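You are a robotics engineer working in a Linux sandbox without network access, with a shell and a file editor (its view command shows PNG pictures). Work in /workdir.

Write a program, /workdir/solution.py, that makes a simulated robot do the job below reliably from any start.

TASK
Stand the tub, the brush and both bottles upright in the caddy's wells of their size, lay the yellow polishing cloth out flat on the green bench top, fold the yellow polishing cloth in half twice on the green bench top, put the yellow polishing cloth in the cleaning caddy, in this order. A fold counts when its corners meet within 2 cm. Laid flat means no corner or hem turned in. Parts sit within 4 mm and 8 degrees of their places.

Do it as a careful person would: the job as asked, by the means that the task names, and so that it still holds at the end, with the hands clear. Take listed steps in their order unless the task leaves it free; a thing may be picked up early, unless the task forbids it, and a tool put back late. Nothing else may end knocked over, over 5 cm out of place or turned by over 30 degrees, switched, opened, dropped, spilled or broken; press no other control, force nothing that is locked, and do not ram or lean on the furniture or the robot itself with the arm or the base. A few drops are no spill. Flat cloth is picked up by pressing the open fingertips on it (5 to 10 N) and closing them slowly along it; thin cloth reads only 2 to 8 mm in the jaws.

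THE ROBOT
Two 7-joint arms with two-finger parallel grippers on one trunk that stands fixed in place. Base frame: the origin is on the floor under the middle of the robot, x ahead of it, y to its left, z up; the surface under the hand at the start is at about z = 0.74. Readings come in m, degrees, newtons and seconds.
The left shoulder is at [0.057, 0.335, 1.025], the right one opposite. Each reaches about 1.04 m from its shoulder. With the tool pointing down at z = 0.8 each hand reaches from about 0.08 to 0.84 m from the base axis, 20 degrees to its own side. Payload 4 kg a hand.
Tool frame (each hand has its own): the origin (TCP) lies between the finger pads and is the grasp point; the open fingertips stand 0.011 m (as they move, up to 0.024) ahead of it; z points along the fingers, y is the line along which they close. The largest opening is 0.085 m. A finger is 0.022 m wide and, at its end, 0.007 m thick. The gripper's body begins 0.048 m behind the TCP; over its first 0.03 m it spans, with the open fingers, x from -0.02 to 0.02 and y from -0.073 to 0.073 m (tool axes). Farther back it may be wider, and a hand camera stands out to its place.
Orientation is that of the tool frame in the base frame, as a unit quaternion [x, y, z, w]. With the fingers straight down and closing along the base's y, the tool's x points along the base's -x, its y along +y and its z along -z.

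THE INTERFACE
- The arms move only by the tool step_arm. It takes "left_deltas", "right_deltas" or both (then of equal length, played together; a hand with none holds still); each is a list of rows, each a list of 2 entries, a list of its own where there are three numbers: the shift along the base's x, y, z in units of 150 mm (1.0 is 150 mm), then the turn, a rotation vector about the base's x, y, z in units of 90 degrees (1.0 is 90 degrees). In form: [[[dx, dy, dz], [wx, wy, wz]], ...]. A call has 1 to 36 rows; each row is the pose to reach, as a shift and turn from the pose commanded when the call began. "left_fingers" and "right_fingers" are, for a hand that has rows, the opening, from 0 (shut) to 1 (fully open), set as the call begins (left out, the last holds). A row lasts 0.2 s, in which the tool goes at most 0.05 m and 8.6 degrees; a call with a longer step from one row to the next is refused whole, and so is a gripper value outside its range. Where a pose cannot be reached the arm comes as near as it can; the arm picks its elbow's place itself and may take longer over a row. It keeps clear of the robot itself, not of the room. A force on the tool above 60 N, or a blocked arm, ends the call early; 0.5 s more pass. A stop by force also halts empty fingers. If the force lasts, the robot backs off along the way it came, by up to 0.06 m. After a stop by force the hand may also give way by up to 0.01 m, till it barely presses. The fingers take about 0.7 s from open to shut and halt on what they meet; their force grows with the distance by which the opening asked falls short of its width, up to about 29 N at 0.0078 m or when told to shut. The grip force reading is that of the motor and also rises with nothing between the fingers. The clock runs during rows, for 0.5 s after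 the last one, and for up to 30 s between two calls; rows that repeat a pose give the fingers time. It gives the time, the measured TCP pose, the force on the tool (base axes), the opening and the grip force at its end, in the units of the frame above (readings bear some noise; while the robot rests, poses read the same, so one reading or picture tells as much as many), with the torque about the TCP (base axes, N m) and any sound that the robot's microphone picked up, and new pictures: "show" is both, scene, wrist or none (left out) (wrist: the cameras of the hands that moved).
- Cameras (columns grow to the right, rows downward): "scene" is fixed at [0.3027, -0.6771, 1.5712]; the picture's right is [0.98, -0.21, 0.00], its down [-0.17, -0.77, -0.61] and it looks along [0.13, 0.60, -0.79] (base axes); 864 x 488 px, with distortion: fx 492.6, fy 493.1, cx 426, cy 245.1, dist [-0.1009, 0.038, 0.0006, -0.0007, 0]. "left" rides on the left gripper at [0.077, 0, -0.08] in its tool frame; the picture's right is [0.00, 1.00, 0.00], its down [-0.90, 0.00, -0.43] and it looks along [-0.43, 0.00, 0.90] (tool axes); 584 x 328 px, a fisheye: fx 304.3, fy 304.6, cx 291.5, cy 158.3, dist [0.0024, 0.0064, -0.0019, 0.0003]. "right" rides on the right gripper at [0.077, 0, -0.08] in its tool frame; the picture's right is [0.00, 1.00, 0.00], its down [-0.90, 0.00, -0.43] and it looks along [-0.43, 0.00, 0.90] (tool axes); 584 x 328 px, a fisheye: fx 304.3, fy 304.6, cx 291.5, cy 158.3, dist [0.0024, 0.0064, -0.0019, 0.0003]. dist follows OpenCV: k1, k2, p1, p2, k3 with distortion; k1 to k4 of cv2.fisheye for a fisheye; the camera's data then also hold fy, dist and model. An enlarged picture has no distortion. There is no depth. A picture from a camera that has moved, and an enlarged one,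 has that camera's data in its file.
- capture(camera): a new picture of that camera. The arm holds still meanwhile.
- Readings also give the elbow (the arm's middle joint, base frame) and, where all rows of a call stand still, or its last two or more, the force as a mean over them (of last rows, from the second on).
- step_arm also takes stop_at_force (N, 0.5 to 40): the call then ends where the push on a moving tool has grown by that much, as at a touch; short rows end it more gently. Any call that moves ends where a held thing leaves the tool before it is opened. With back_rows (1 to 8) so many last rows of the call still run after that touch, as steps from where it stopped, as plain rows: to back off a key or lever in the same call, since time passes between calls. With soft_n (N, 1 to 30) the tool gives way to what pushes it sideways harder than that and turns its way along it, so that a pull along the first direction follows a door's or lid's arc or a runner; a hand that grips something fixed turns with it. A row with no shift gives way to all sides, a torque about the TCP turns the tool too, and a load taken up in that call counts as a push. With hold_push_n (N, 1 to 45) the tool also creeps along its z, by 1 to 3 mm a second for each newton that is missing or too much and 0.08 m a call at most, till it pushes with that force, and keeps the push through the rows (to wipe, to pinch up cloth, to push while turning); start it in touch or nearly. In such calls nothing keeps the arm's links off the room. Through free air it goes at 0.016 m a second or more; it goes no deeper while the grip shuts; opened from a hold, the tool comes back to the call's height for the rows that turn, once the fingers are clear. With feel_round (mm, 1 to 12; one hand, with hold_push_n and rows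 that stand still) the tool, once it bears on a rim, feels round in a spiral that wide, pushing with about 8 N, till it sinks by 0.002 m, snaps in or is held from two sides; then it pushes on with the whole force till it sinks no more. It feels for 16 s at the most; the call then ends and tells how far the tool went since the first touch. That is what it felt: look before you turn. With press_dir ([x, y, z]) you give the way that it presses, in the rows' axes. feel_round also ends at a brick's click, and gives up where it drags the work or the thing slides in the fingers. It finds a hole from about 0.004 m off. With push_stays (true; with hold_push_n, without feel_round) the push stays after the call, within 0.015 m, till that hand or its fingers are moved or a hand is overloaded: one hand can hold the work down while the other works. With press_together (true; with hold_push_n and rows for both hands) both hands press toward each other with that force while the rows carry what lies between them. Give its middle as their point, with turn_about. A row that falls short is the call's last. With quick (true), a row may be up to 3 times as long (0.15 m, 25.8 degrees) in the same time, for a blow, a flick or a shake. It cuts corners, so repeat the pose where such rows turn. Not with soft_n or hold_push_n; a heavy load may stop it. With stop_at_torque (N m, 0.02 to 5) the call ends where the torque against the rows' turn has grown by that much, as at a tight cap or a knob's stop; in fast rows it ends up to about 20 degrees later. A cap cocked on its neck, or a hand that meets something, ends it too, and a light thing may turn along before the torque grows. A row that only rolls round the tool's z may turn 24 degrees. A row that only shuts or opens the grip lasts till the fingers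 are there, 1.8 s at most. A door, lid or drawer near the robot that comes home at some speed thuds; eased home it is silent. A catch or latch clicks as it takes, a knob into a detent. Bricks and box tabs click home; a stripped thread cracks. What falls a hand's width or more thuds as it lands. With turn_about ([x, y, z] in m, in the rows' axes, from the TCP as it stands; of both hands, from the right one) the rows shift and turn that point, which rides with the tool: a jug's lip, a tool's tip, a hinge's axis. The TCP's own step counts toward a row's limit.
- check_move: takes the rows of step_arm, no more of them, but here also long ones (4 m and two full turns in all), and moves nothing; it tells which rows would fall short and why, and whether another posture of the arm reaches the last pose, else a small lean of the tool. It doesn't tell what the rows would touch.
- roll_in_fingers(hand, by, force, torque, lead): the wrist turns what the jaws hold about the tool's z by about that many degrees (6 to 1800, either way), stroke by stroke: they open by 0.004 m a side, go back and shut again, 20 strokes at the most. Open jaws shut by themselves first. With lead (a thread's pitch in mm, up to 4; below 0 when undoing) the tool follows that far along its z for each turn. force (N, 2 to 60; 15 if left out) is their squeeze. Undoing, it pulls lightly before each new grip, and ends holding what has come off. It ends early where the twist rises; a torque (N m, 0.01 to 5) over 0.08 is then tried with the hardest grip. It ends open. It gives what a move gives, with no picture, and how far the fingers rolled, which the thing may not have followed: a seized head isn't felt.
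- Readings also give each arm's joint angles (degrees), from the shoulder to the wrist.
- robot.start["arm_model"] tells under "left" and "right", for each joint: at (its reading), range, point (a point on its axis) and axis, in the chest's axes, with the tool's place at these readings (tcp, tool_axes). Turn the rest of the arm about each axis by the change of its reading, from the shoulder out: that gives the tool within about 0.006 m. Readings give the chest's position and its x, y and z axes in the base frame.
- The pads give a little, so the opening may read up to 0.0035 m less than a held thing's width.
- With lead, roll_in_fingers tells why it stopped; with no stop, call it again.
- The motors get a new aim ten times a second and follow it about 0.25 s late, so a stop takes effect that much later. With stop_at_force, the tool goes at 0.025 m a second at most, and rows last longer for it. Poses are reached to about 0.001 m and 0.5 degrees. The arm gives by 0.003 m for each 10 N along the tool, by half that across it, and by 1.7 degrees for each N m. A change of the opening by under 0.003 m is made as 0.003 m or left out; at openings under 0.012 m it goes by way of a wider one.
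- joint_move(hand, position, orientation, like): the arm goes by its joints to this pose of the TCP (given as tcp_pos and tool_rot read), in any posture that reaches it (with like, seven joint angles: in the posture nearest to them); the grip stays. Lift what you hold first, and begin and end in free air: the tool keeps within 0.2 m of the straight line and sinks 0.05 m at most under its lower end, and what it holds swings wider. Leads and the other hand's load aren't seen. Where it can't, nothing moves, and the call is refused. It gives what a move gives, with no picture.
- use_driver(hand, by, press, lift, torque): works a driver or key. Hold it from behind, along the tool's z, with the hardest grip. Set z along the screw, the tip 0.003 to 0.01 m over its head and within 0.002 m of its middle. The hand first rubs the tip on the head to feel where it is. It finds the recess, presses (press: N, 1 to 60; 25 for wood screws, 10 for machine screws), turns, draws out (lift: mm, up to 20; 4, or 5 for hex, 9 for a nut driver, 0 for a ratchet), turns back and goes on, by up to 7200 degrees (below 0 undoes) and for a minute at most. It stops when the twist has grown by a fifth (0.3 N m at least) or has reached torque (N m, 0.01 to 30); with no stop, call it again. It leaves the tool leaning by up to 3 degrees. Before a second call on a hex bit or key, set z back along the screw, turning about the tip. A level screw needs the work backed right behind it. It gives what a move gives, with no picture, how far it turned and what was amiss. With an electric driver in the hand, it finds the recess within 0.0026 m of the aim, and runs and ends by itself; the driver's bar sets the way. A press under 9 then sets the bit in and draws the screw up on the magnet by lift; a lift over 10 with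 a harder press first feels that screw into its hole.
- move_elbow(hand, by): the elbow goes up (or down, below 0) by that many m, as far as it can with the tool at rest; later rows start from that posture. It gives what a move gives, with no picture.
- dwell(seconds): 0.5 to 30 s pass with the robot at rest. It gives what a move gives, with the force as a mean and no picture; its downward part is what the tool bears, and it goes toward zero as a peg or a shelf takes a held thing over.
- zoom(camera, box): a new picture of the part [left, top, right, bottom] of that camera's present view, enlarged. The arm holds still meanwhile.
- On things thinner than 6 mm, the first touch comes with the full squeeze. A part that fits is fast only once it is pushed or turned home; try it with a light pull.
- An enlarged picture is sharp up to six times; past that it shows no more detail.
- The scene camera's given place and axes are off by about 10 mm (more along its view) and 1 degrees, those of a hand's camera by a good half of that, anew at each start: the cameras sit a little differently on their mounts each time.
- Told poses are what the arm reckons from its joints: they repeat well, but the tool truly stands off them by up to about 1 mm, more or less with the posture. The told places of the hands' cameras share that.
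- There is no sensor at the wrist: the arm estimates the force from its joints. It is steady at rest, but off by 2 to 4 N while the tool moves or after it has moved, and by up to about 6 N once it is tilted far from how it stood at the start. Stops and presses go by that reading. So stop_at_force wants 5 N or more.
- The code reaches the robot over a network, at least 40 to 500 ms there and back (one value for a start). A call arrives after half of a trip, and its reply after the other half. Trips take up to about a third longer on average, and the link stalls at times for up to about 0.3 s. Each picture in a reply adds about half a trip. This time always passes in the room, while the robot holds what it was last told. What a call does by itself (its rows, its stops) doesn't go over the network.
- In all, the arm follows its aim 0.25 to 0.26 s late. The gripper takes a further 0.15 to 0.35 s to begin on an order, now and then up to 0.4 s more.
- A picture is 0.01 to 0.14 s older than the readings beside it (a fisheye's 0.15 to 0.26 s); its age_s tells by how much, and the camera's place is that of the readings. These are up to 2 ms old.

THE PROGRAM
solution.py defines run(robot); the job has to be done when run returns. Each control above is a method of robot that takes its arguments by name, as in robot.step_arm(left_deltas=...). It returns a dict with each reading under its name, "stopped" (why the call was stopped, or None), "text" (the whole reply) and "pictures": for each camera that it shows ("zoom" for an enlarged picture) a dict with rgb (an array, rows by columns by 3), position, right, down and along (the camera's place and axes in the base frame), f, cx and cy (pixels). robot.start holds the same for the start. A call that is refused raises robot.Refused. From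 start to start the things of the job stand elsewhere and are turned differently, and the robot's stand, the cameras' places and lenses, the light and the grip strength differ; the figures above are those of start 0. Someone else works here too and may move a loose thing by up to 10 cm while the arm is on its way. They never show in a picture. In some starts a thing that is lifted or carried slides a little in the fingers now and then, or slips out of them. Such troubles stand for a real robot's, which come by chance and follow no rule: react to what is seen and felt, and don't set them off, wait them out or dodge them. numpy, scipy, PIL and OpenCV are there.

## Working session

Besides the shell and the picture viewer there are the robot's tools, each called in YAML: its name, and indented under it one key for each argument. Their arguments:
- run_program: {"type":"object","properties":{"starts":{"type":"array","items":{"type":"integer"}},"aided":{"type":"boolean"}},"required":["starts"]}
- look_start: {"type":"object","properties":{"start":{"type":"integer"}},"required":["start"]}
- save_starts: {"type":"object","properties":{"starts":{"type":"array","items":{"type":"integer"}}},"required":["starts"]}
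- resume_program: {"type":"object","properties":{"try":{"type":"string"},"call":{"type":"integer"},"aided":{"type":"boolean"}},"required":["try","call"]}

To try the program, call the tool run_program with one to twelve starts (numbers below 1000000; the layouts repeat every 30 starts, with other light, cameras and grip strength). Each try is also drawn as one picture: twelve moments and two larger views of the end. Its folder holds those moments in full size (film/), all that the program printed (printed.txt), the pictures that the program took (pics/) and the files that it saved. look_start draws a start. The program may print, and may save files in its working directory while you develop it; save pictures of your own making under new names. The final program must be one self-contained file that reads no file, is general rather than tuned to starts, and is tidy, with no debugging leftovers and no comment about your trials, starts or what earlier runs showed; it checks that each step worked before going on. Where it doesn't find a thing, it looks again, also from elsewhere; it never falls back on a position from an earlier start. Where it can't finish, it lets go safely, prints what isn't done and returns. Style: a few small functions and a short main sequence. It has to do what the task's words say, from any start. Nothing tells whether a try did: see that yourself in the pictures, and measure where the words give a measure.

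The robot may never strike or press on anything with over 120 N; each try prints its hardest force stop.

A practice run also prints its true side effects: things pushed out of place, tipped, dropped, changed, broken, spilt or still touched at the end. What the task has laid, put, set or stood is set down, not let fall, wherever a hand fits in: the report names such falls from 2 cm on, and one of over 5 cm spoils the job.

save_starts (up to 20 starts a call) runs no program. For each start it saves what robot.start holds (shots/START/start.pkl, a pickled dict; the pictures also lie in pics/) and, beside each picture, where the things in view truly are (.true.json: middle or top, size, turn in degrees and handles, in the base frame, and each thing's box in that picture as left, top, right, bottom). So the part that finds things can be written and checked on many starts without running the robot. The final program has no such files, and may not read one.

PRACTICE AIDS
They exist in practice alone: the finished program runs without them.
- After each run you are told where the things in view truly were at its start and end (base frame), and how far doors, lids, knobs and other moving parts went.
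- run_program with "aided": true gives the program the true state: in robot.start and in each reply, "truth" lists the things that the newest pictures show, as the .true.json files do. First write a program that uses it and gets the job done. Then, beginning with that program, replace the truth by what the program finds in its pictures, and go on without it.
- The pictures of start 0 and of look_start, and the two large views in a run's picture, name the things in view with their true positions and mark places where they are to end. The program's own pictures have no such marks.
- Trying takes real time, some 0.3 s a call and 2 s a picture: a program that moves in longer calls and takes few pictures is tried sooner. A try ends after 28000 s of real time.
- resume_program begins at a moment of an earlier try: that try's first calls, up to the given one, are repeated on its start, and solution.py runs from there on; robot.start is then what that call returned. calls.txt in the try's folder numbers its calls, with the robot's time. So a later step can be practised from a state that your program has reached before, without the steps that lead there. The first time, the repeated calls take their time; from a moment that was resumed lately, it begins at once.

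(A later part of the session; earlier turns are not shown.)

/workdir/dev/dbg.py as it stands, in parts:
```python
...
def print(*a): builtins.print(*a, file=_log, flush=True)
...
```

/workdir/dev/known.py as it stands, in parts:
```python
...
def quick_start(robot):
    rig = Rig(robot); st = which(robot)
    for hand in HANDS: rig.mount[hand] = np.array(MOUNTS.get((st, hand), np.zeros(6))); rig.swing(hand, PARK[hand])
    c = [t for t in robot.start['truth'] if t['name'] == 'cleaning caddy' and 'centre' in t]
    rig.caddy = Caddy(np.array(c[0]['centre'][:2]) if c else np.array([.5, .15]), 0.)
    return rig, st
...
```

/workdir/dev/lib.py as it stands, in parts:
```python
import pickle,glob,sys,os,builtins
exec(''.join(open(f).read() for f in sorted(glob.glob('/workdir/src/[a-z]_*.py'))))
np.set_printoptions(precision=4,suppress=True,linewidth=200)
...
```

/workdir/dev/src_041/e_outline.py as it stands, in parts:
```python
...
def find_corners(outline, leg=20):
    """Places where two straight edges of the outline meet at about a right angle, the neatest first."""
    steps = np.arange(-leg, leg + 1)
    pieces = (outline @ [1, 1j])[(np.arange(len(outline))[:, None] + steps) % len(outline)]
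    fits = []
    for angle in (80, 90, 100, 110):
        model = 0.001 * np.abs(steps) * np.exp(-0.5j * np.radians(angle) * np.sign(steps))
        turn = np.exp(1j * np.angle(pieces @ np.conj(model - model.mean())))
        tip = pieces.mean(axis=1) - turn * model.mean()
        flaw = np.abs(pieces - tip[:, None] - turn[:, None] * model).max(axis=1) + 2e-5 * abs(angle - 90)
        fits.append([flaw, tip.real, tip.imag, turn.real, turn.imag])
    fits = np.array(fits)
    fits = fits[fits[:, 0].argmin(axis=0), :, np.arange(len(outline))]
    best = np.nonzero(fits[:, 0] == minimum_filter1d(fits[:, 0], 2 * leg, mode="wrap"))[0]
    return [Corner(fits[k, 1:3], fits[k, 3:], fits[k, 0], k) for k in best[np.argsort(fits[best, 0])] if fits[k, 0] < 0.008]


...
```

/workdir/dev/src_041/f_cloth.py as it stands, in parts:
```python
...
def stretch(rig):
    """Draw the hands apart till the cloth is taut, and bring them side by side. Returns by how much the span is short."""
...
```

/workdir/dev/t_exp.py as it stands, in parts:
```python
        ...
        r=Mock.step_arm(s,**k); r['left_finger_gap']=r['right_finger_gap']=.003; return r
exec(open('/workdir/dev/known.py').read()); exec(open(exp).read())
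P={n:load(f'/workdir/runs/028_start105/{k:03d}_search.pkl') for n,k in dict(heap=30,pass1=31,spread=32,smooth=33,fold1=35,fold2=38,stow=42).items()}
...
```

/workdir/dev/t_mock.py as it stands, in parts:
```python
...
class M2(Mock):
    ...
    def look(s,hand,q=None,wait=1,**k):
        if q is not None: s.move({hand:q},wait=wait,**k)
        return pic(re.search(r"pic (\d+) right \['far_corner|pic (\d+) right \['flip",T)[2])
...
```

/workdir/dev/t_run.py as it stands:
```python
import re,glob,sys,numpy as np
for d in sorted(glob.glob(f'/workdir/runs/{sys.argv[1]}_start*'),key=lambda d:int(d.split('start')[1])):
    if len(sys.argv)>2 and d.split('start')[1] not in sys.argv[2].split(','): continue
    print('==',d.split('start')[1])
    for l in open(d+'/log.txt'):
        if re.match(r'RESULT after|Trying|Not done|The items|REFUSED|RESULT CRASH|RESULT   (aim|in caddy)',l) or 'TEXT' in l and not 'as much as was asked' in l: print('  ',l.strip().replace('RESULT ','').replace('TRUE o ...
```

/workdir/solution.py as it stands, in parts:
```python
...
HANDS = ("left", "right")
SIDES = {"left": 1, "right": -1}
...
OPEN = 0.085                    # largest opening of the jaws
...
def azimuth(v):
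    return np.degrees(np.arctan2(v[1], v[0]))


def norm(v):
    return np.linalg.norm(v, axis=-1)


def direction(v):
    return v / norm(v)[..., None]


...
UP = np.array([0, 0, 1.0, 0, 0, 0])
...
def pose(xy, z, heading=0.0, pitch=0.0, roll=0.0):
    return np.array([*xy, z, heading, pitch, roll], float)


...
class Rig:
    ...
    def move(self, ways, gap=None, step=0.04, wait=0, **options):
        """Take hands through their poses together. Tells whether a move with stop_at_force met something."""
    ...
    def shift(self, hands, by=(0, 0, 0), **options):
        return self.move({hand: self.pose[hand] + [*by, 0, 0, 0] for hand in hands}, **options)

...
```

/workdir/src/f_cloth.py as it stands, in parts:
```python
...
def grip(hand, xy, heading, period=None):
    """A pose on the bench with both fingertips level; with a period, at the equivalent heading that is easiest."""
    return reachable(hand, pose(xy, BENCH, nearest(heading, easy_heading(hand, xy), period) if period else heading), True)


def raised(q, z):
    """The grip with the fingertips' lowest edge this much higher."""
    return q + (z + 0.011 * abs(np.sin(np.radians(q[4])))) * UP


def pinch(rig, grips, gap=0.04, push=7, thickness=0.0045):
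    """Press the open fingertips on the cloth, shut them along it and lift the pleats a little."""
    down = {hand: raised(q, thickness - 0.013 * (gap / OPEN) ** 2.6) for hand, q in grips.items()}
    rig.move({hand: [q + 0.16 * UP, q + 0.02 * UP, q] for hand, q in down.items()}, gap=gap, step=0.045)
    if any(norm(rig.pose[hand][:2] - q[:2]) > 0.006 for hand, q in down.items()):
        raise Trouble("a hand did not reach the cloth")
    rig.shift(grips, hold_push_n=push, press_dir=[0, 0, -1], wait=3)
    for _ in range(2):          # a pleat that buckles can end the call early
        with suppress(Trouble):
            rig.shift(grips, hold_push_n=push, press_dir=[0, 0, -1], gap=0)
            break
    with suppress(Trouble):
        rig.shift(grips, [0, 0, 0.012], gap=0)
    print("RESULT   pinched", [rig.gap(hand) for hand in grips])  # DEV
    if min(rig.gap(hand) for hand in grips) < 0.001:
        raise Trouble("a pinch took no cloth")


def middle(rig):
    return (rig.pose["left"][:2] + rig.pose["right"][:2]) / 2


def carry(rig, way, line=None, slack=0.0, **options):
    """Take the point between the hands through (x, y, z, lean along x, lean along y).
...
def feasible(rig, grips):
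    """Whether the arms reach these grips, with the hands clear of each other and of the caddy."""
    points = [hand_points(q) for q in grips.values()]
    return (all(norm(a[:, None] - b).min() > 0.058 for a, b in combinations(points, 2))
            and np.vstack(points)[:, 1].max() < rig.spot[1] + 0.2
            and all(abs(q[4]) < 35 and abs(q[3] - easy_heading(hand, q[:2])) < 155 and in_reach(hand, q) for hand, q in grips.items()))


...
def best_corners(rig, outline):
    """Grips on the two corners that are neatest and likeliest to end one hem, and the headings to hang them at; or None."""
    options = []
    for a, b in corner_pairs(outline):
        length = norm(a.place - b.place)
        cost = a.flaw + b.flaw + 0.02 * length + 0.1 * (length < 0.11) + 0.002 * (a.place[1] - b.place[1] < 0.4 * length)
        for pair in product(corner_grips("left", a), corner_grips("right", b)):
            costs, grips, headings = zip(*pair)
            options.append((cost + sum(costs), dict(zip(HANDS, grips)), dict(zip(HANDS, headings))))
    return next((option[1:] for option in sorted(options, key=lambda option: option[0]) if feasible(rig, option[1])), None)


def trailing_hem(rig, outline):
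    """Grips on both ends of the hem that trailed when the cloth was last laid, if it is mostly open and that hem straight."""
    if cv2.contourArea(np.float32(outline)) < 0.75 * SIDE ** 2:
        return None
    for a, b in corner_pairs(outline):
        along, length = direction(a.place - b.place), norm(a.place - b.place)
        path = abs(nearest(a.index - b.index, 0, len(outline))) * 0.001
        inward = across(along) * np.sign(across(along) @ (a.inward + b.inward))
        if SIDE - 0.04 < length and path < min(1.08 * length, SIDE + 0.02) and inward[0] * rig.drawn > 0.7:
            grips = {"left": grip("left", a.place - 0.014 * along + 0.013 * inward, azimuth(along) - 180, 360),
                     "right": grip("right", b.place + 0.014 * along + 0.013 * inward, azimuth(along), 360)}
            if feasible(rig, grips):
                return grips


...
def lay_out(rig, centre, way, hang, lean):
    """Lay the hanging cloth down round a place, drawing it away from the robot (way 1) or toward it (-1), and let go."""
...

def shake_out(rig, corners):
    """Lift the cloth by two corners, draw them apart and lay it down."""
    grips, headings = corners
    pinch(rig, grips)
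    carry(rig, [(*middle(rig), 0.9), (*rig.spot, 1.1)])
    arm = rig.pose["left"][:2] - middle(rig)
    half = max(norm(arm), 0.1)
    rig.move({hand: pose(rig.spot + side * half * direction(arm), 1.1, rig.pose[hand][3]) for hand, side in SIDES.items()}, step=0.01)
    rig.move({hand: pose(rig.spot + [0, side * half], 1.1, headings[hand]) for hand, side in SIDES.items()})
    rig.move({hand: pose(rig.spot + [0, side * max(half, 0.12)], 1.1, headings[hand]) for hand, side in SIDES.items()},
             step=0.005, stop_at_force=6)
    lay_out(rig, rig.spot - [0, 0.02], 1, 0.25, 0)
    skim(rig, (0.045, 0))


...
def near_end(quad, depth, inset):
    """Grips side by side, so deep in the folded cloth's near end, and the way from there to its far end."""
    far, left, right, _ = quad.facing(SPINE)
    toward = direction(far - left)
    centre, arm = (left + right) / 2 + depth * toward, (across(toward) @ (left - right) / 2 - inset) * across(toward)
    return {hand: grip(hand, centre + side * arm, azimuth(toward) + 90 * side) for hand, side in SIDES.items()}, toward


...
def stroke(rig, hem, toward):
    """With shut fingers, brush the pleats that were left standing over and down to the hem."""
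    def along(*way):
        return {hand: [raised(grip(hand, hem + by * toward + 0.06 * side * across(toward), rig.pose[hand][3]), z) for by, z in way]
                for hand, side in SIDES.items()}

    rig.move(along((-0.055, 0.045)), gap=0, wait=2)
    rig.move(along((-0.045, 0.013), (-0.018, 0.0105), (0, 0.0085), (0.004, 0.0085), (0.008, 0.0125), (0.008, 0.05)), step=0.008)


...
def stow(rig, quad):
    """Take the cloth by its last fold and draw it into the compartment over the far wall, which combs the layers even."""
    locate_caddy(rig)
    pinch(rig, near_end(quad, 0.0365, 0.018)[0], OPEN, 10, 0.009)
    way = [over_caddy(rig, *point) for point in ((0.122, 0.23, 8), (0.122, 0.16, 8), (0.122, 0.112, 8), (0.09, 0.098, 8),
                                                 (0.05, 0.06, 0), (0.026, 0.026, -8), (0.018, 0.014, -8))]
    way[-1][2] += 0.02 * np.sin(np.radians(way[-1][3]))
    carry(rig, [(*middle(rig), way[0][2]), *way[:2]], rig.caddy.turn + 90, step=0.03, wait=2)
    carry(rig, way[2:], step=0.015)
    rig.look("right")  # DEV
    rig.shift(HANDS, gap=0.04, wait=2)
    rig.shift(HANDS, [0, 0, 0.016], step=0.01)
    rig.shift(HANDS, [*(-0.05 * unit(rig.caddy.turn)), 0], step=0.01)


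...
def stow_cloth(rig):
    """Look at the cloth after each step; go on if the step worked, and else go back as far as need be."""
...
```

View /workdir/pics/v.png

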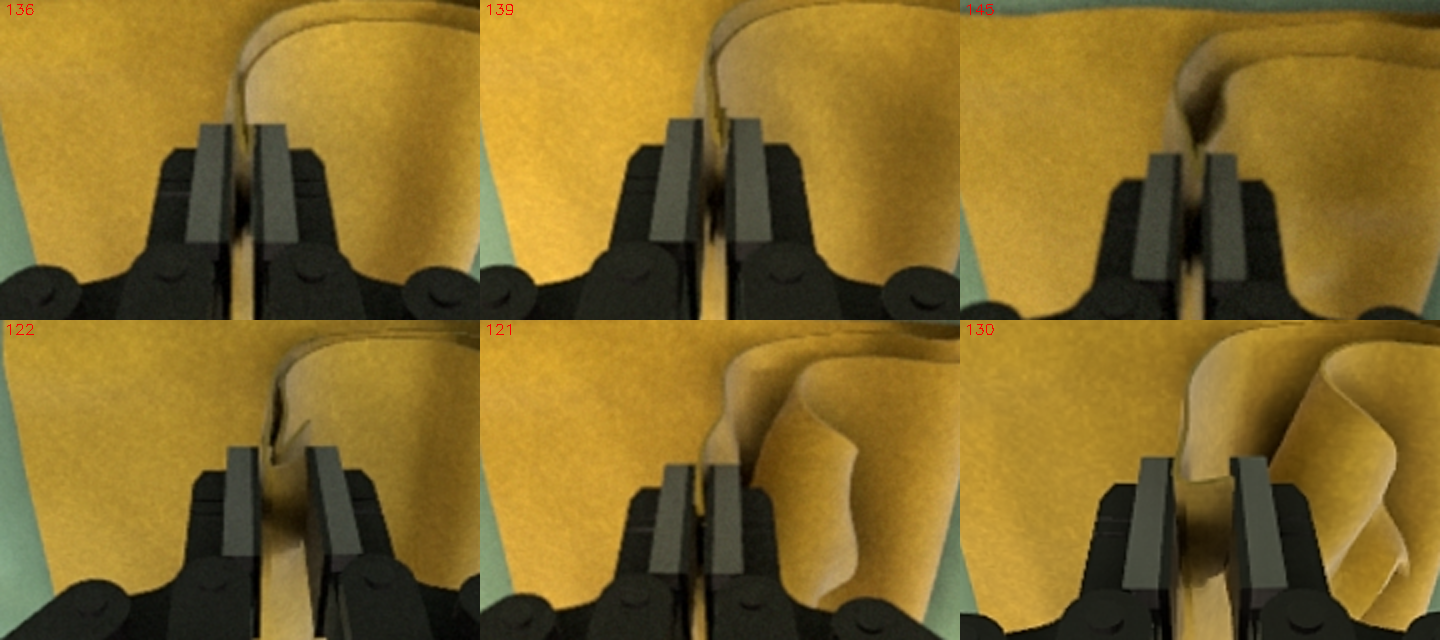

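```bash
cd /workdir && cp -r src dev/src_042 && python3 - <<'EOF'
import re
p='src/f_cloth.py'; s=open(p).read()
def rep(a,b):
    global s
    assert s.count(a)==1,(a,s.count(a)); s=s.replace(a,b)
rep('''def pinch(rig, grips, gap=0.04, push=7, thickness=0.0045):
    """Press the open fingertips on the cloth, shut them along it and lift the pleats a little."""
    down = {hand: raised(q, thickness - 0.013 * (gap / OPEN) ** 2.6) for hand, q in grips.items()}
    rig.move({hand: [q + 0.16 * UP, q + 0.02 * UP, q] for hand, q in down.items()}, gap=gap, step=0.045)
''','''def pinch(rig, grips, gap=0.04, push=7, thickness=0.0045, shut=0.0, aside=None):
    """Press the open fingertips on the cloth, shut them along it and lift the pleats a little.

    With `aside`, each hand comes down so far off its place and slides in, under any fold that overhangs it.
    """
    down = {hand: raised(q, thickness - 0.013 * (gap / OPEN) ** 2.6) for hand, q in grips.items()}
    off = {hand: q + np.r_[aside[hand], 0.003, 0, 0, 0] for hand, q in down.items()} if aside else down
    rig.move({hand: [q + 0.16 * UP, q + 0.02 * UP, q] for hand, q in off.items()}, gap=gap, step=0.045)
    if aside:
        rig.move({hand: [q + 0.003 * UP, q] for hand, q in down.items()}, step=0.008)
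''')
rep("press_dir=[0, 0, -1], gap=0)\n","press_dir=[0, 0, -1], gap=shut)\n")
rep("rig.shift(grips, [0, 0, 0.012], gap=0)","rig.shift(grips, [0, 0, 0.012], gap=shut)")
rep('''            options.append((cost + sum(costs), dict(zip(HANDS, grips)), dict(zip(HANDS, headings))))
''','''            options.append((cost + sum(costs), *(dict(zip(HANDS, both)) for both in (grips, headings, (a, b)))))
''')
rep('''"""Grips on the two corners that are neatest and likeliest to end one hem, and the headings to hang them at; or None."""''',
    '''"""Grips on the two neatest corners that may end one hem, the headings to hang them at, and the corners; or None."""''')
rep('''            grips = {"left": grip("left", a.place - 0.014 * along + 0.013 * inward, azimuth(along) - 180, 360),
                     "right": grip("right", b.place + 0.014 * along + 0.013 * inward, azimuth(along), 360)}
            if feasible(rig, grips):
                return grips
''','''            for inset in (0.014, 0.029, 0.044):
                grips = {"left": grip("left", a.place - inset * along + 0.013 * inward, azimuth(along) - 180, 360),
                         "right": grip("right", b.place + 0.014 * along + 0.013 * inward, azimuth(along), 360)}
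                if feasible(rig, grips):
                    return grips
''')
i=s.index('def shake_out'); j=s.index('    lay_out(rig, rig.spot - [0, 0.02]')
s=s[:i]+'''def stretch(rig, span):
    """Draw the hands that far apart, or till the cloth is taut. Returns half their distance."""
    arm = rig.pose["left"][:2] - middle(rig)
    by = np.r_[max(span / 2 - norm(arm), 0) * direction(arm), 0, 0, 0, 0]
    rig.move({hand: rig.pose[hand] + side * by for hand, side in SIDES.items()}, step=0.005, stop_at_force=6)
    return norm(rig.pose["left"][:2] - middle(rig))


def shake_out(rig, plan):
    """Lift the cloth by two corners, draw them apart and lay it down."""
    grips, headings, corners = plan
    pinch(rig, grips, aside={hand: -0.018 * corner.inward for hand, corner in corners.items()})
    carry(rig, [(*middle(rig), 0.9), (*rig.spot, 1.1)])
    half = stretch(rig, 0.21) - 0.005
    rig.move({hand: pose(rig.spot + [0, side * half], 1.1, headings[hand]) for hand, side in SIDES.items()})
    stretch(rig, 0.24)
'''+s[j:]
rep("(-0.018, 0.0105), (0, 0.0085), (0.004, 0.0085), (0.008, 0.0125)","(-0.018, 0.0125), (0, 0.0105), (0.004, 0.0105), (0.008, 0.0145)")
rep("((-0.045, 0.013),","((-0.045, 0.015),")
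rep("near_end(quad, 0.0365, 0.018)[0], OPEN, 10, 0.009)","near_end(quad, 0.0365, 0.018)[0], OPEN, 10, 0.009, shut=0.012)")
rep("(0.05, 0.06, 0), (0.026, 0.026, -8), (0.018, 0.014, -8)","(0.045, 0.06, 0), (0.02, 0.026, -8), (0.012, 0.014, -8)")
open(p,'w').write(s)
p='src/e_outline.py'; s=open(p).read(); rep("if fits[k, 0] < 0.008]","if fits[k, 0] < 0.005]"); open(p,'w').write(s)
EOF
cat > dev/exp.py <<'EOF'
# exp.py spec.py : cloth-only build with literal->expression substitutions (SUB list) and VAR dict start->params
import sys,glob
spec={}; exec(open(sys.argv[1]).read(),spec)
s=''.join(open(f).read() for f in sorted(glob.glob('/workdir/src/[a-z]_*.py')))
for a,b in spec['SUB']:
    assert s.count(a)==1,(a,s.count(a)); s=s.replace(a,b)
s+=open('/workdir/dev/known.py').read()+f'''
P={{}}; VAR={spec['VAR']!r}
def run(robot):
    rig, st = quick_start(robot); P.update(VAR[st]); print("RESULT variant", P)
    try: stow_cloth(rig); print("The items")
    except Trouble as t: print("Not done", t)
'''+spec.get('EXTRA','')+open('/workdir/dev/dbg.py').read()
open('/workdir/solution.py','w').write(s); compile(s,'s','exec'); print(list(spec['VAR']))
EOF
cat > dev/x43.py <<'EOF'
SUB=[("range(14)","range(8)"),("shut=0.012)","shut=P['shut'])"),
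("(-0.018, 0.0125), (0, 0.0105), (0.004, 0.0105), (0.008, 0.0145)","(-0.018, P['z']+.002), (0, P['z']), (0.004, P['z']), (0.008, P['z']+.004)"),
("    carry(rig, way[2:], step=0.015)\n","    rig.look('right')\n    carry(rig, way[2:], step=0.015)\n"),
("    stroke(rig, end + 0.044","    rig.look('right')\n    stroke(rig, end + 0.044")]
S=[4,14,24,10,23,11,17,8,3,16,9,13]
VAR={s:{'shut':(.012,.0100)[k%2],'z':(.0105,.012)[k//2%2]} for k,s in enumerate(S)}
EOF
sed -i 's/RESULT after|Trying/RESULT after|RESULT variant|Trying/' dev/t_run.py
cat dev/t_mock.py | head -30; python3 dev/t_mock.py 2>&1 | tail -5; python3 dev/exp.py dev/x43.py
```

```text
import sys; sys.argv=['x']; __name__='m'
exec(open('/workdir/dev/lib.py').read()); exec(open('/workdir/dev/mock.py').read().split("    def capture")[0]); import re
class M2(Mock):
    n=0
    def cloth(s): return ''
    def step_arm(s,**k):
        r=Mock.step_arm(s,**k); r['left_finger_gap']=r['right_finger_gap']=.003; return r
for st in (4,11,23):
    d=f'/workdir/runs/041_start{st}'; T=open(d+'/log.txt').read(); pic=lambda n: load(glob.glob(f'{d}/{int(n):03d}_*.pkl')[0])
    P=[pic(n) for n in re.findall(r'RESULT (?:heap|spread|fold1|fold2|stow) (\d+)',T)]; robot=M2(f'x_start{st}'); rig=Rig(robot)
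    rig.spot=np.array(re.search(r'RESULT   grips \[(.*?)\]',T)[1].split(),float); cad=find_caddy(P[-1]); it=iter(P)
    def look(s,hand,q=None,wait=1,**k):
        if q is not None: s.move({hand:q},wait=wait,**k)
        return pic(re.search(r"pic (\d+) right \['far_corner|pic (\d+) right \['flip",T)[2])
    Rig.look=look
    def locate_caddy(rig): rig.caddy=cad
    def survey(rig,closest,z):
        rig.rise(); rig.park('left'); rig.swing('right',viewpoint('right',rig.spot,.58)); print('t',round(robot.t)); return trace_cloth(next(it),z)[0]
    stow_cloth(rig); survey=None
    rig.rise(); fetch(rig,trace_cloth(P[-1],.75)[0]); fetch(rig,trace_cloth(P[0],.75)[0]); let_go(rig)
t 116
RESULT after 5 0 [167 132 161 150] [2 5 9 3] 
RESULT   in caddy [-36 -87] [109  89]
RESULT   pinched [0.003]
RESULT   pinched [0.003]
[4, 14, 24, 10, 23, 11, 17, 8, 3, 16, 9, 13]
```

run_program:
  starts: [4,14,24,10,23,11,17,8,3,16,9,13]
  aided: true

```text
start 4: the program ran to its end; ended at 272 s after 104 calls; force stops 0; side effects: none; picture: runs/043_start4/film.png
truly, at the start (base frame, m): cleaning caddy middle [0.44, 0.063, 0.754], turned -92.0 degrees; green swab tub middle [0.258, 0.167, 0.78], turned -92.0 degrees; blue screen spray middle [0.252, 0.037, 0.792], turned -92.0 degrees; red keyboard brush middle [0.255, 0.099, 0.78], turned -92.0 degrees; orange dropper bottle middle [0.25, -0.021, 0.779], turned -92.0 degrees; yellow polishing cloth middle [0.395, -0.337, 0.759], its own corners [[0.462, -0.36, 0.741], [0.472, -0.266, 0.741], [0.305, -0.354, 0.741], [0.391, -0.463, 0.741]], 25% lying open; green bench top top [0.53, -0.355, 0.74], turned -90.0 degrees; cleaning caddy top [0.441, 0.097, 0.744], turned -92.0 degrees; bottle tray middle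 [0.254, 0.079, 0.744], turned -92.0 degrees
truly, at the end (base frame, m): cleaning caddy middle [0.44, 0.063, 0.754], turned -92.0 degrees; green swab tub middle [0.258, 0.167, 0.78], turned -92.0 degrees; blue screen spray middle [0.252, 0.037, 0.792], turned -92.0 degrees; red keyboard brush middle [0.255, 0.099, 0.78], turned -92.0 degrees; orange dropper bottle middle [0.25, -0.021, 0.779], turned -92.0 degrees; yellow polishing cloth middle [0.474, 0.107, 0.752], its own corners [[0.542, 0.033, 0.76], [0.536, 0.028, 0.766], [0.529, 0.026, 0.759], [0.533, 0.031, 0.748]], 24% lying open; green bench top top [0.53, -0.355, 0.74], turned -90.0 degrees; cleaning caddy top [0.441, 0.097, 0.744], turned -92.0 degrees; bottle tray middle [0.254, 0.079, 0.744], turned -92.0 degrees

start 14: the program ran to its end; ended at 335 s after 118 calls; force stops 0; side effects: none; picture: runs/043_start14/film.png
truly, at the start (base frame, m): cleaning caddy middle [0.444, 0.074, 0.754], turned -91.0 degrees; green swab tub middle [0.265, 0.16, 0.78], turned -96.0 degrees; blue screen spray middle [0.251, 0.03, 0.792], turned -96.0 degrees; red keyboard brush middle [0.257, 0.092, 0.78], turned -96.0 degrees; orange dropper bottle middle [0.244, -0.027, 0.779], turned -96.0 degrees; yellow polishing cloth middle [0.395, -0.337, 0.759], its own corners [[0.462, -0.36, 0.741], [0.472, -0.266, 0.741], [0.305, -0.354, 0.741], [0.391, -0.463, 0.741]], 25% lying open; green bench top top [0.53, -0.355, 0.74], turned -90.0 degrees; cleaning caddy top [0.445, 0.108, 0.744], turned -91.0 degrees; bottle tray middle [0.255, 0.072, 0.744], turned -96.0 degrees
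truly, at the end (base frame, m): cleaning caddy middle [0.444, 0.074, 0.754], turned -91.0 degrees; green swab tub middle [0.265, 0.16, 0.78], turned -96.0 degrees; blue screen spray middle [0.251, 0.03, 0.792], turned -96.0 degrees; red keyboard brush middle [0.257, 0.092, 0.78], turned -96.0 degrees; orange dropper bottle middle [0.244, -0.027, 0.779], turned -96.0 degrees; yellow polishing cloth middle [0.472, 0.114, 0.751], its own corners [[0.536, 0.036, 0.748], [0.546, 0.035, 0.765], [0.534, 0.033, 0.76], [0.535, 0.042, 0.746]], 24% lying open; green bench top top [0.53, -0.355, 0.74], turned -90.0 degrees; cleaning caddy top [0.445, 0.108, 0.744], turned -91.0 degrees; bottle tray middle [0.255, 0.072, 0.744], turned -96.0 degrees

start 24: the program ran to its end; ended at 268 s after 104 calls; force stops 0; side effects: none; picture: runs/043_start24/film.png
truly, at the start (base frame, m): cleaning caddy middle [0.54, 0.059, 0.754], turned -89.0 degrees; green swab tub middle [0.352, 0.177, 0.78], turned -89.0 degrees; blue screen spray middle [0.354, 0.047, 0.792], turned -89.0 degrees; red keyboard brush middle [0.353, 0.109, 0.78], turned -89.0 degrees; orange dropper bottle middle [0.355, -0.011, 0.779], turned -89.0 degrees; yellow polishing cloth middle [0.495, -0.337, 0.759], its own corners [[0.562, -0.36, 0.741], [0.572, -0.266, 0.741], [0.405, -0.354, 0.741], [0.491, -0.463, 0.741]], 25% lying open; green bench top top [0.63, -0.355, 0.74], turned -90.0 degrees; cleaning caddy top [0.54, 0.093, 0.744], turned -89.0 degrees; bottle tray middle [0.353, 0.089, 0.744], turned -89.0 degrees
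truly, at the end (base frame, m): cleaning caddy middle [0.54, 0.059, 0.754], turned -89.0 degrees; green swab tub middle [0.352, 0.177, 0.78], turned -89.0 degrees; blue screen spray middle [0.354, 0.047, 0.792], turned -89.0 degrees; red keyboard brush middle [0.353, 0.109, 0.78], turned -89.0 degrees; orange dropper bottle middle [0.355, -0.011, 0.779], turned -89.0 degrees; yellow polishing cloth middle [0.571, 0.109, 0.753], its own corners [[0.644, 0.039, 0.758], [0.636, 0.043, 0.764], [0.63, 0.036, 0.762], [0.63, 0.077, 0.777]], 23% lying open; green bench top top [0.63, -0.355, 0.74], turned -90.0 degrees; cleaning caddy top [0.54, 0.093, 0.744], turned -89.0 degrees; bottle tray middle [0.353, 0.089, 0.744], turned -89.0 degrees

start 10: the program ran to its end; ended at 253 s after 104 calls; force stops 0; side effects: none; picture: runs/043_start10/film.png
truly, at the start (base frame, m): cleaning caddy middle [0.437, 0.266, 0.754], turned -90.0 degrees; green swab tub middle [0.263, 0.325, 0.78], turned -89.0 degrees; blue screen spray middle [0.265, 0.195, 0.792], turned -89.0 degrees; red keyboard brush middle [0.264, 0.257, 0.78], turned -89.0 degrees; orange dropper bottle middle [0.266, 0.137, 0.779], turned -89.0 degrees; yellow polishing cloth middle [0.395, -0.187, 0.759], its own corners [[0.462, -0.21, 0.741], [0.472, -0.116, 0.741], [0.305, -0.204, 0.741], [0.391, -0.313, 0.741]], 25% lying open; green bench top top [0.53, -0.205, 0.74], turned -90.0 degrees; cleaning caddy top [0.437, 0.3, 0.744], turned -90.0 degrees; bottle tray middle [0.264, 0.237, 0.744], turned -89.0 degrees
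truly, at the end (base frame, m): cleaning caddy middle [0.437, 0.266, 0.754], turned -90.0 degrees; green swab tub middle [0.263, 0.325, 0.78], turned -89.0 degrees; blue screen spray middle [0.265, 0.195, 0.792], turned -89.0 degrees; red keyboard brush middle [0.264, 0.257, 0.78], turned -89.0 degrees; orange dropper bottle middle [0.266, 0.137, 0.779], turned -89.0 degrees; yellow polishing cloth middle [0.464, 0.313, 0.751], its own corners [[0.54, 0.245, 0.761], [0.537, 0.244, 0.766], [0.528, 0.239, 0.76], [0.54, 0.249, 0.757]], 25% lying open; green bench top top [0.53, -0.205, 0.74], turned -90.0 degrees; cleaning caddy top [0.437, 0.3, 0.744], turned -90.0 degrees; bottle tray middle [0.264, 0.237, 0.744], turned -89.0 degrees

start 23: the program ran to its end; ended at 250 s after 101 calls; force stops 0; side effects: none; picture: runs/043_start23/film.png
truly, at the start (base frame, m): cleaning caddy middle [0.505, 0.27, 0.754], turned -90.0 degrees; green swab tub middle [0.331, 0.367, 0.78], turned -91.0 degrees; blue screen spray middle [0.329, 0.237, 0.792], turned -91.0 degrees; red keyboard brush middle [0.33, 0.299, 0.78], turned -91.0 degrees; orange dropper bottle middle [0.327, 0.179, 0.779], turned -91.0 degrees; yellow polishing cloth middle [0.445, -0.137, 0.759], its own corners [[0.512, -0.16, 0.741], [0.522, -0.066, 0.741], [0.355, -0.154, 0.741], [0.441, -0.263, 0.741]], 25% lying open; green bench top top [0.58, -0.155, 0.74], turned -90.0 degrees; cleaning caddy top [0.505, 0.304, 0.744], turned -90.0 degrees; bottle tray middle [0.33, 0.279, 0.744], turned -91.0 degrees
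truly, at the end (base frame, m): cleaning caddy middle [0.505, 0.27, 0.754], turned -90.0 degrees; green swab tub middle [0.331, 0.367, 0.78], turned -91.0 degrees; blue screen spray middle [0.329, 0.237, 0.792], turned -91.0 degrees; red keyboard brush middle [0.33, 0.299, 0.78], turned -91.0 degrees; orange dropper bottle middle [0.327, 0.179, 0.779], turned -91.0 degrees; yellow polishing cloth middle [0.531, 0.305, 0.75], its own corners [[0.594, 0.22, 0.746], [0.588, 0.215, 0.752], [0.591, 0.219, 0.76], [0.59, 0.227, 0.745]], 25% lying open; green bench top top [0.58, -0.155, 0.74], turned -90.0 degrees; cleaning caddy top [0.505, 0.304, 0.744], turned -90.0 degrees; bottle tray middle [0.33, 0.279, 0.744], turned -91.0 degrees

start 11: the program ran to its end; ended at 253 s after 101 calls; force stops 0; side effects: none; picture: runs/043_start11/film.png
truly, at the start (base frame, m): cleaning caddy middle [0.555, 0.22, 0.754], turned -90.0 degrees; green swab tub middle [0.363, 0.331, 0.78], turned -90.0 degrees; blue screen spray middle [0.362, 0.201, 0.792], turned -90.0 degrees; red keyboard brush middle [0.363, 0.263, 0.78], turned -90.0 degrees; orange dropper bottle middle [0.362, 0.143, 0.779], turned -90.0 degrees; yellow polishing cloth middle [0.495, -0.187, 0.759], its own corners [[0.562, -0.21, 0.741], [0.572, -0.116, 0.741], [0.405, -0.204, 0.741], [0.491, -0.313, 0.741]], 25% lying open; green bench top top [0.63, -0.205, 0.74], turned -90.0 degrees; cleaning caddy top [0.555, 0.254, 0.744], turned -90.0 degrees; bottle tray middle [0.362, 0.243, 0.744], turned -90.0 degrees
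truly, at the end (base frame, m): cleaning caddy middle [0.555, 0.22, 0.754], turned -90.0 degrees; green swab tub middle [0.363, 0.331, 0.78], turned -90.0 degrees; blue screen spray middle [0.362, 0.201, 0.792], turned -90.0 degrees; red keyboard brush middle [0.363, 0.263, 0.78], turned -90.0 degrees; orange dropper bottle middle [0.362, 0.143, 0.779], turned -90.0 degrees; yellow polishing cloth middle [0.593, 0.277, 0.752], its own corners [[0.657, 0.21, 0.775], [0.648, 0.217, 0.782], [0.652, 0.203, 0.768], [0.655, 0.225, 0.779]], 23% lying open; green bench top top [0.63, -0.205, 0.74], turned -90.0 degrees; cleaning caddy top [0.555, 0.254, 0.744], turned -90.0 degrees; bottle tray middle [0.362, 0.243, 0.744], turned -90.0 degrees

start 17: the program ran to its end; ended at 429 s after 152 calls; force stops 0; side effects: polishing cloth is still touched; picture: runs/043_start17/film.png
truly, at the start (base frame, m): cleaning caddy middle [0.543, 0.221, 0.754], turned -87.0 degrees; green swab tub middle [0.362, 0.31, 0.78], turned -94.0 degrees; blue screen spray middle [0.353, 0.18, 0.792], turned -94.0 degrees; red keyboard brush middle [0.357, 0.242, 0.78], turned -94.0 degrees; orange dropper bottle middle [0.349, 0.122, 0.779], turned -94.0 degrees; yellow polishing cloth middle [0.495, -0.187, 0.759], its own corners [[0.562, -0.21, 0.741], [0.572, -0.116, 0.741], [0.405, -0.204, 0.741], [0.491, -0.313, 0.741]], 25% lying open; green bench top top [0.63, -0.205, 0.74], turned -90.0 degrees; cleaning caddy top [0.542, 0.255, 0.744], turned -87.0 degrees; bottle tray middle [0.356, 0.222, 0.744], turned -94.0 degrees
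truly, at the end (base frame, m): cleaning caddy middle [0.543, 0.221, 0.754], turned -88.0 degrees; green swab tub middle [0.362, 0.31, 0.78], turned -94.0 degrees; blue screen spray middle [0.353, 0.18, 0.792], turned -94.0 degrees; red keyboard brush middle [0.357, 0.242, 0.78], turned -94.0 degrees; orange dropper bottle middle [0.349, 0.122, 0.779], turned -94.0 degrees; yellow polishing cloth middle [0.524, -0.173, 0.744], its own corners [[0.664, -0.011, 0.752], [0.36, -0.041, 0.754], [0.416, -0.349, 0.741], [0.613, -0.296, 0.742]], 81% lying open; green bench top top [0.63, -0.205, 0.74], turned -90.0 degrees; cleaning caddy top [0.542, 0.255, 0.744], turned -88.0 degrees; bottle tray middle [0.356, 0.222, 0.744], turned -94.0 degrees

start 8: the program ran to its end; ended at 272 s after 104 calls; force stops 0; side effects: none; picture: runs/043_start8/film.png
truly, at the start (base frame, m): cleaning caddy middle [0.6, 0.162, 0.754], turned -90.0 degrees; green swab tub middle [0.403, 0.246, 0.78], turned -90.0 degrees; blue screen spray middle [0.404, 0.116, 0.792], turned -90.0 degrees; red keyboard brush middle [0.404, 0.178, 0.78], turned -90.0 degrees; orange dropper bottle middle [0.405, 0.058, 0.779], turned -90.0 degrees; yellow polishing cloth middle [0.545, -0.237, 0.759], its own corners [[0.612, -0.26, 0.741], [0.622, -0.166, 0.741], [0.455, -0.254, 0.741], [0.541, -0.363, 0.741]], 25% lying open; green bench top top [0.68, -0.255, 0.74], turned -90.0 degrees; cleaning caddy top [0.6, 0.196, 0.744], turned -90.0 degrees; bottle tray middle [0.404, 0.158, 0.744], turned -90.0 degrees
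truly, at the end (base frame, m): cleaning caddy middle [0.6, 0.162, 0.754], turned -90.0 degrees; green swab tub middle [0.403, 0.246, 0.78], turned -90.0 degrees; blue screen spray middle [0.404, 0.116, 0.792], turned -90.0 degrees; red keyboard brush middle [0.404, 0.178, 0.78], turned -90.0 degrees; orange dropper bottle middle [0.405, 0.058, 0.779], turned -90.0 degrees; yellow polishing cloth middle [0.628, 0.206, 0.75], its own corners [[0.703, 0.133, 0.758], [0.7, 0.133, 0.765], [0.688, 0.129, 0.758], [0.701, 0.138, 0.746]], 25% lying open; green bench top top [0.68, -0.255, 0.74], turned -90.0 degrees; cleaning caddy top [0.6, 0.196, 0.744], turned -90.0 degrees; bottle tray middle [0.404, 0.158, 0.744], turned -90.0 degrees

start 3: the program ran to its end; ended at 385 s after 151 calls; force stops 0; side effects: polishing cloth is still touched; picture: runs/043_start3/film.png
truly, at the start (base frame, m): cleaning caddy middle [0.553, 0.17, 0.754], turned -91.0 degrees; green swab tub middle [0.357, 0.254, 0.78], turned -90.0 degrees; blue screen spray middle [0.357, 0.124, 0.792], turned -90.0 degrees; red keyboard brush middle [0.357, 0.186, 0.78], turned -90.0 degrees; orange dropper bottle middle [0.358, 0.066, 0.779], turned -90.0 degrees; yellow polishing cloth middle [0.495, -0.237, 0.759], its own corners [[0.562, -0.26, 0.741], [0.572, -0.166, 0.741], [0.405, -0.254, 0.741], [0.491, -0.363, 0.741]], 25% lying open; green bench top top [0.63, -0.255, 0.74], turned -90.0 degrees; cleaning caddy top [0.554, 0.204, 0.744], turned -91.0 degrees; bottle tray middle [0.357, 0.166, 0.744], turned -90.0 degrees
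truly, at the end (base frame, m): cleaning caddy middle [0.553, 0.17, 0.754], turned -91.0 degrees; green swab tub middle [0.357, 0.254, 0.78], turned -90.0 degrees; blue screen spray middle [0.357, 0.124, 0.792], turned -90.0 degrees; red keyboard brush middle [0.357, 0.186, 0.78], turned -90.0 degrees; orange dropper bottle middle [0.358, 0.066, 0.779], turned -90.0 degrees; yellow polishing cloth middle [0.543, -0.221, 0.745], its own corners [[0.365, -0.109, 0.743], [0.671, -0.049, 0.759], [0.581, -0.312, 0.742], [0.471, -0.321, 0.749]], 72% lying open; green bench top top [0.63, -0.255, 0.74], turned -90.0 degrees; cleaning caddy top [0.554, 0.204, 0.744], turned -91.0 degrees; bottle tray middle [0.357, 0.166, 0.744], turned -90.0 degrees

start 16: the program ran to its end; ended at 262 s after 104 calls; force stops 0; side effects: none; picture: runs/043_start16/film.png
truly, at the start (base frame, m): cleaning caddy middle [0.449, 0.189, 0.754], turned -92.0 degrees; green swab tub middle [0.268, 0.269, 0.78], turned -97.0 degrees; blue screen spray middle [0.253, 0.14, 0.792], turned -97.0 degrees; red keyboard brush middle [0.26, 0.202, 0.78], turned -97.0 degrees; orange dropper bottle middle [0.247, 0.082, 0.779], turned -97.0 degrees; yellow polishing cloth middle [0.395, -0.237, 0.759], its own corners [[0.462, -0.26, 0.741], [0.472, -0.166, 0.741], [0.305, -0.254, 0.741], [0.391, -0.363, 0.741]], 25% lying open; green bench top top [0.53, -0.255, 0.74], turned -90.0 degrees; cleaning caddy top [0.45, 0.223, 0.744], turned -92.0 degrees; bottle tray middle [0.258, 0.182, 0.744], turned -97.0 degrees
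truly, at the end (base frame, m): cleaning caddy middle [0.449, 0.189, 0.754], turned -92.0 degrees; green swab tub middle [0.268, 0.269, 0.78], turned -97.0 degrees; blue screen spray middle [0.253, 0.14, 0.792], turned -97.0 degrees; red keyboard brush middle [0.26, 0.202, 0.78], turned -97.0 degrees; orange dropper bottle middle [0.247, 0.082, 0.779], turned -97.0 degrees; yellow polishing cloth middle [0.472, 0.232, 0.75], its own corners [[0.542, 0.152, 0.75], [0.539, 0.152, 0.758], [0.538, 0.154, 0.76], [0.54, 0.155, 0.748]], 25% lying open; green bench top top [0.53, -0.255, 0.74], turned -90.0 degrees; cleaning caddy top [0.45, 0.223, 0.744], turned -92.0 degrees; bottle tray middle [0.258, 0.182, 0.744], turned -97.0 degrees

start 9: the program ran to its end; ended at 257 s after 101 calls; force stops 0; side effects: none; picture: runs/043_start9/film.png
truly, at the start (base frame, m): cleaning caddy middle [0.502, 0.157, 0.754], turned -88.0 degrees; green swab tub middle [0.311, 0.287, 0.78], turned -88.0 degrees; blue screen spray middle [0.315, 0.157, 0.792], turned -88.0 degrees; red keyboard brush middle [0.313, 0.219, 0.78], turned -88.0 degrees; orange dropper bottle middle [0.317, 0.099, 0.779], turned -88.0 degrees; yellow polishing cloth middle [0.445, -0.237, 0.759], its own corners [[0.512, -0.26, 0.741], [0.522, -0.166, 0.741], [0.355, -0.254, 0.741], [0.441, -0.363, 0.741]], 25% lying open; green bench top top [0.58, -0.255, 0.74], turned -90.0 degrees; cleaning caddy top [0.501, 0.191, 0.744], turned -88.0 degrees; bottle tray middle [0.314, 0.199, 0.744], turned -88.0 degrees
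truly, at the end (base frame, m): cleaning caddy middle [0.502, 0.157, 0.754], turned -88.0 degrees; green swab tub middle [0.311, 0.287, 0.78], turned -88.0 degrees; blue screen spray middle [0.315, 0.157, 0.792], turned -88.0 degrees; red keyboard brush middle [0.313, 0.219, 0.78], turned -88.0 degrees; orange dropper bottle middle [0.317, 0.099, 0.779], turned -88.0 degrees; yellow polishing cloth middle [0.533, 0.202, 0.751], its own corners [[0.605, 0.124, 0.757], [0.6, 0.129, 0.767], [0.592, 0.125, 0.761], [0.603, 0.128, 0.753]], 25% lying open; green bench top top [0.58, -0.255, 0.74], turned -90.0 degrees; cleaning caddy top [0.501, 0.191, 0.744], turned -88.0 degrees; bottle tray middle [0.314, 0.199, 0.744], turned -88.0 degrees

start 13: the program ran to its end; ended at 261 s after 101 calls; force stops 0; side effects: none; picture: runs/043_start13/film.png
truly, at the start (base frame, m): cleaning caddy middle [0.495, 0.158, 0.754], turned -91.0 degrees; green swab tub middle [0.308, 0.288, 0.78], turned -90.0 degrees; blue screen spray middle [0.309, 0.158, 0.792], turned -90.0 degrees; red keyboard brush middle [0.308, 0.22, 0.78], turned -90.0 degrees; orange dropper bottle middle [0.309, 0.1, 0.779], turned -90.0 degrees; yellow polishing cloth middle [0.445, -0.237, 0.759], its own corners [[0.512, -0.26, 0.741], [0.522, -0.166, 0.741], [0.355, -0.254, 0.741], [0.441, -0.363, 0.741]], 25% lying open; green bench top top [0.58, -0.255, 0.74], turned -90.0 degrees; cleaning caddy top [0.496, 0.192, 0.744], turned -91.0 degrees; bottle tray middle [0.308, 0.2, 0.744], turned -90.0 degrees
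truly, at the end (base frame, m): cleaning caddy middle [0.495, 0.158, 0.754], turned -91.0 degrees; green swab tub middle [0.308, 0.288, 0.78], turned -90.0 degrees; blue screen spray middle [0.309, 0.158, 0.792], turned -90.0 degrees; red keyboard brush middle [0.308, 0.22, 0.78], turned -90.0 degrees; orange dropper bottle middle [0.309, 0.1, 0.779], turned -90.0 degrees; yellow polishing cloth middle [0.525, 0.197, 0.75], its own corners [[0.597, 0.12, 0.754], [0.593, 0.123, 0.765], [0.583, 0.116, 0.759], [0.596, 0.124, 0.751]], 25% lying open; green bench top top [0.58, -0.255, 0.74], turned -90.0 degrees; cleaning caddy top [0.496, 0.192, 0.744], turned -91.0 degrees; bottle tray middle [0.308, 0.2, 0.744], turned -90.0 degrees
```

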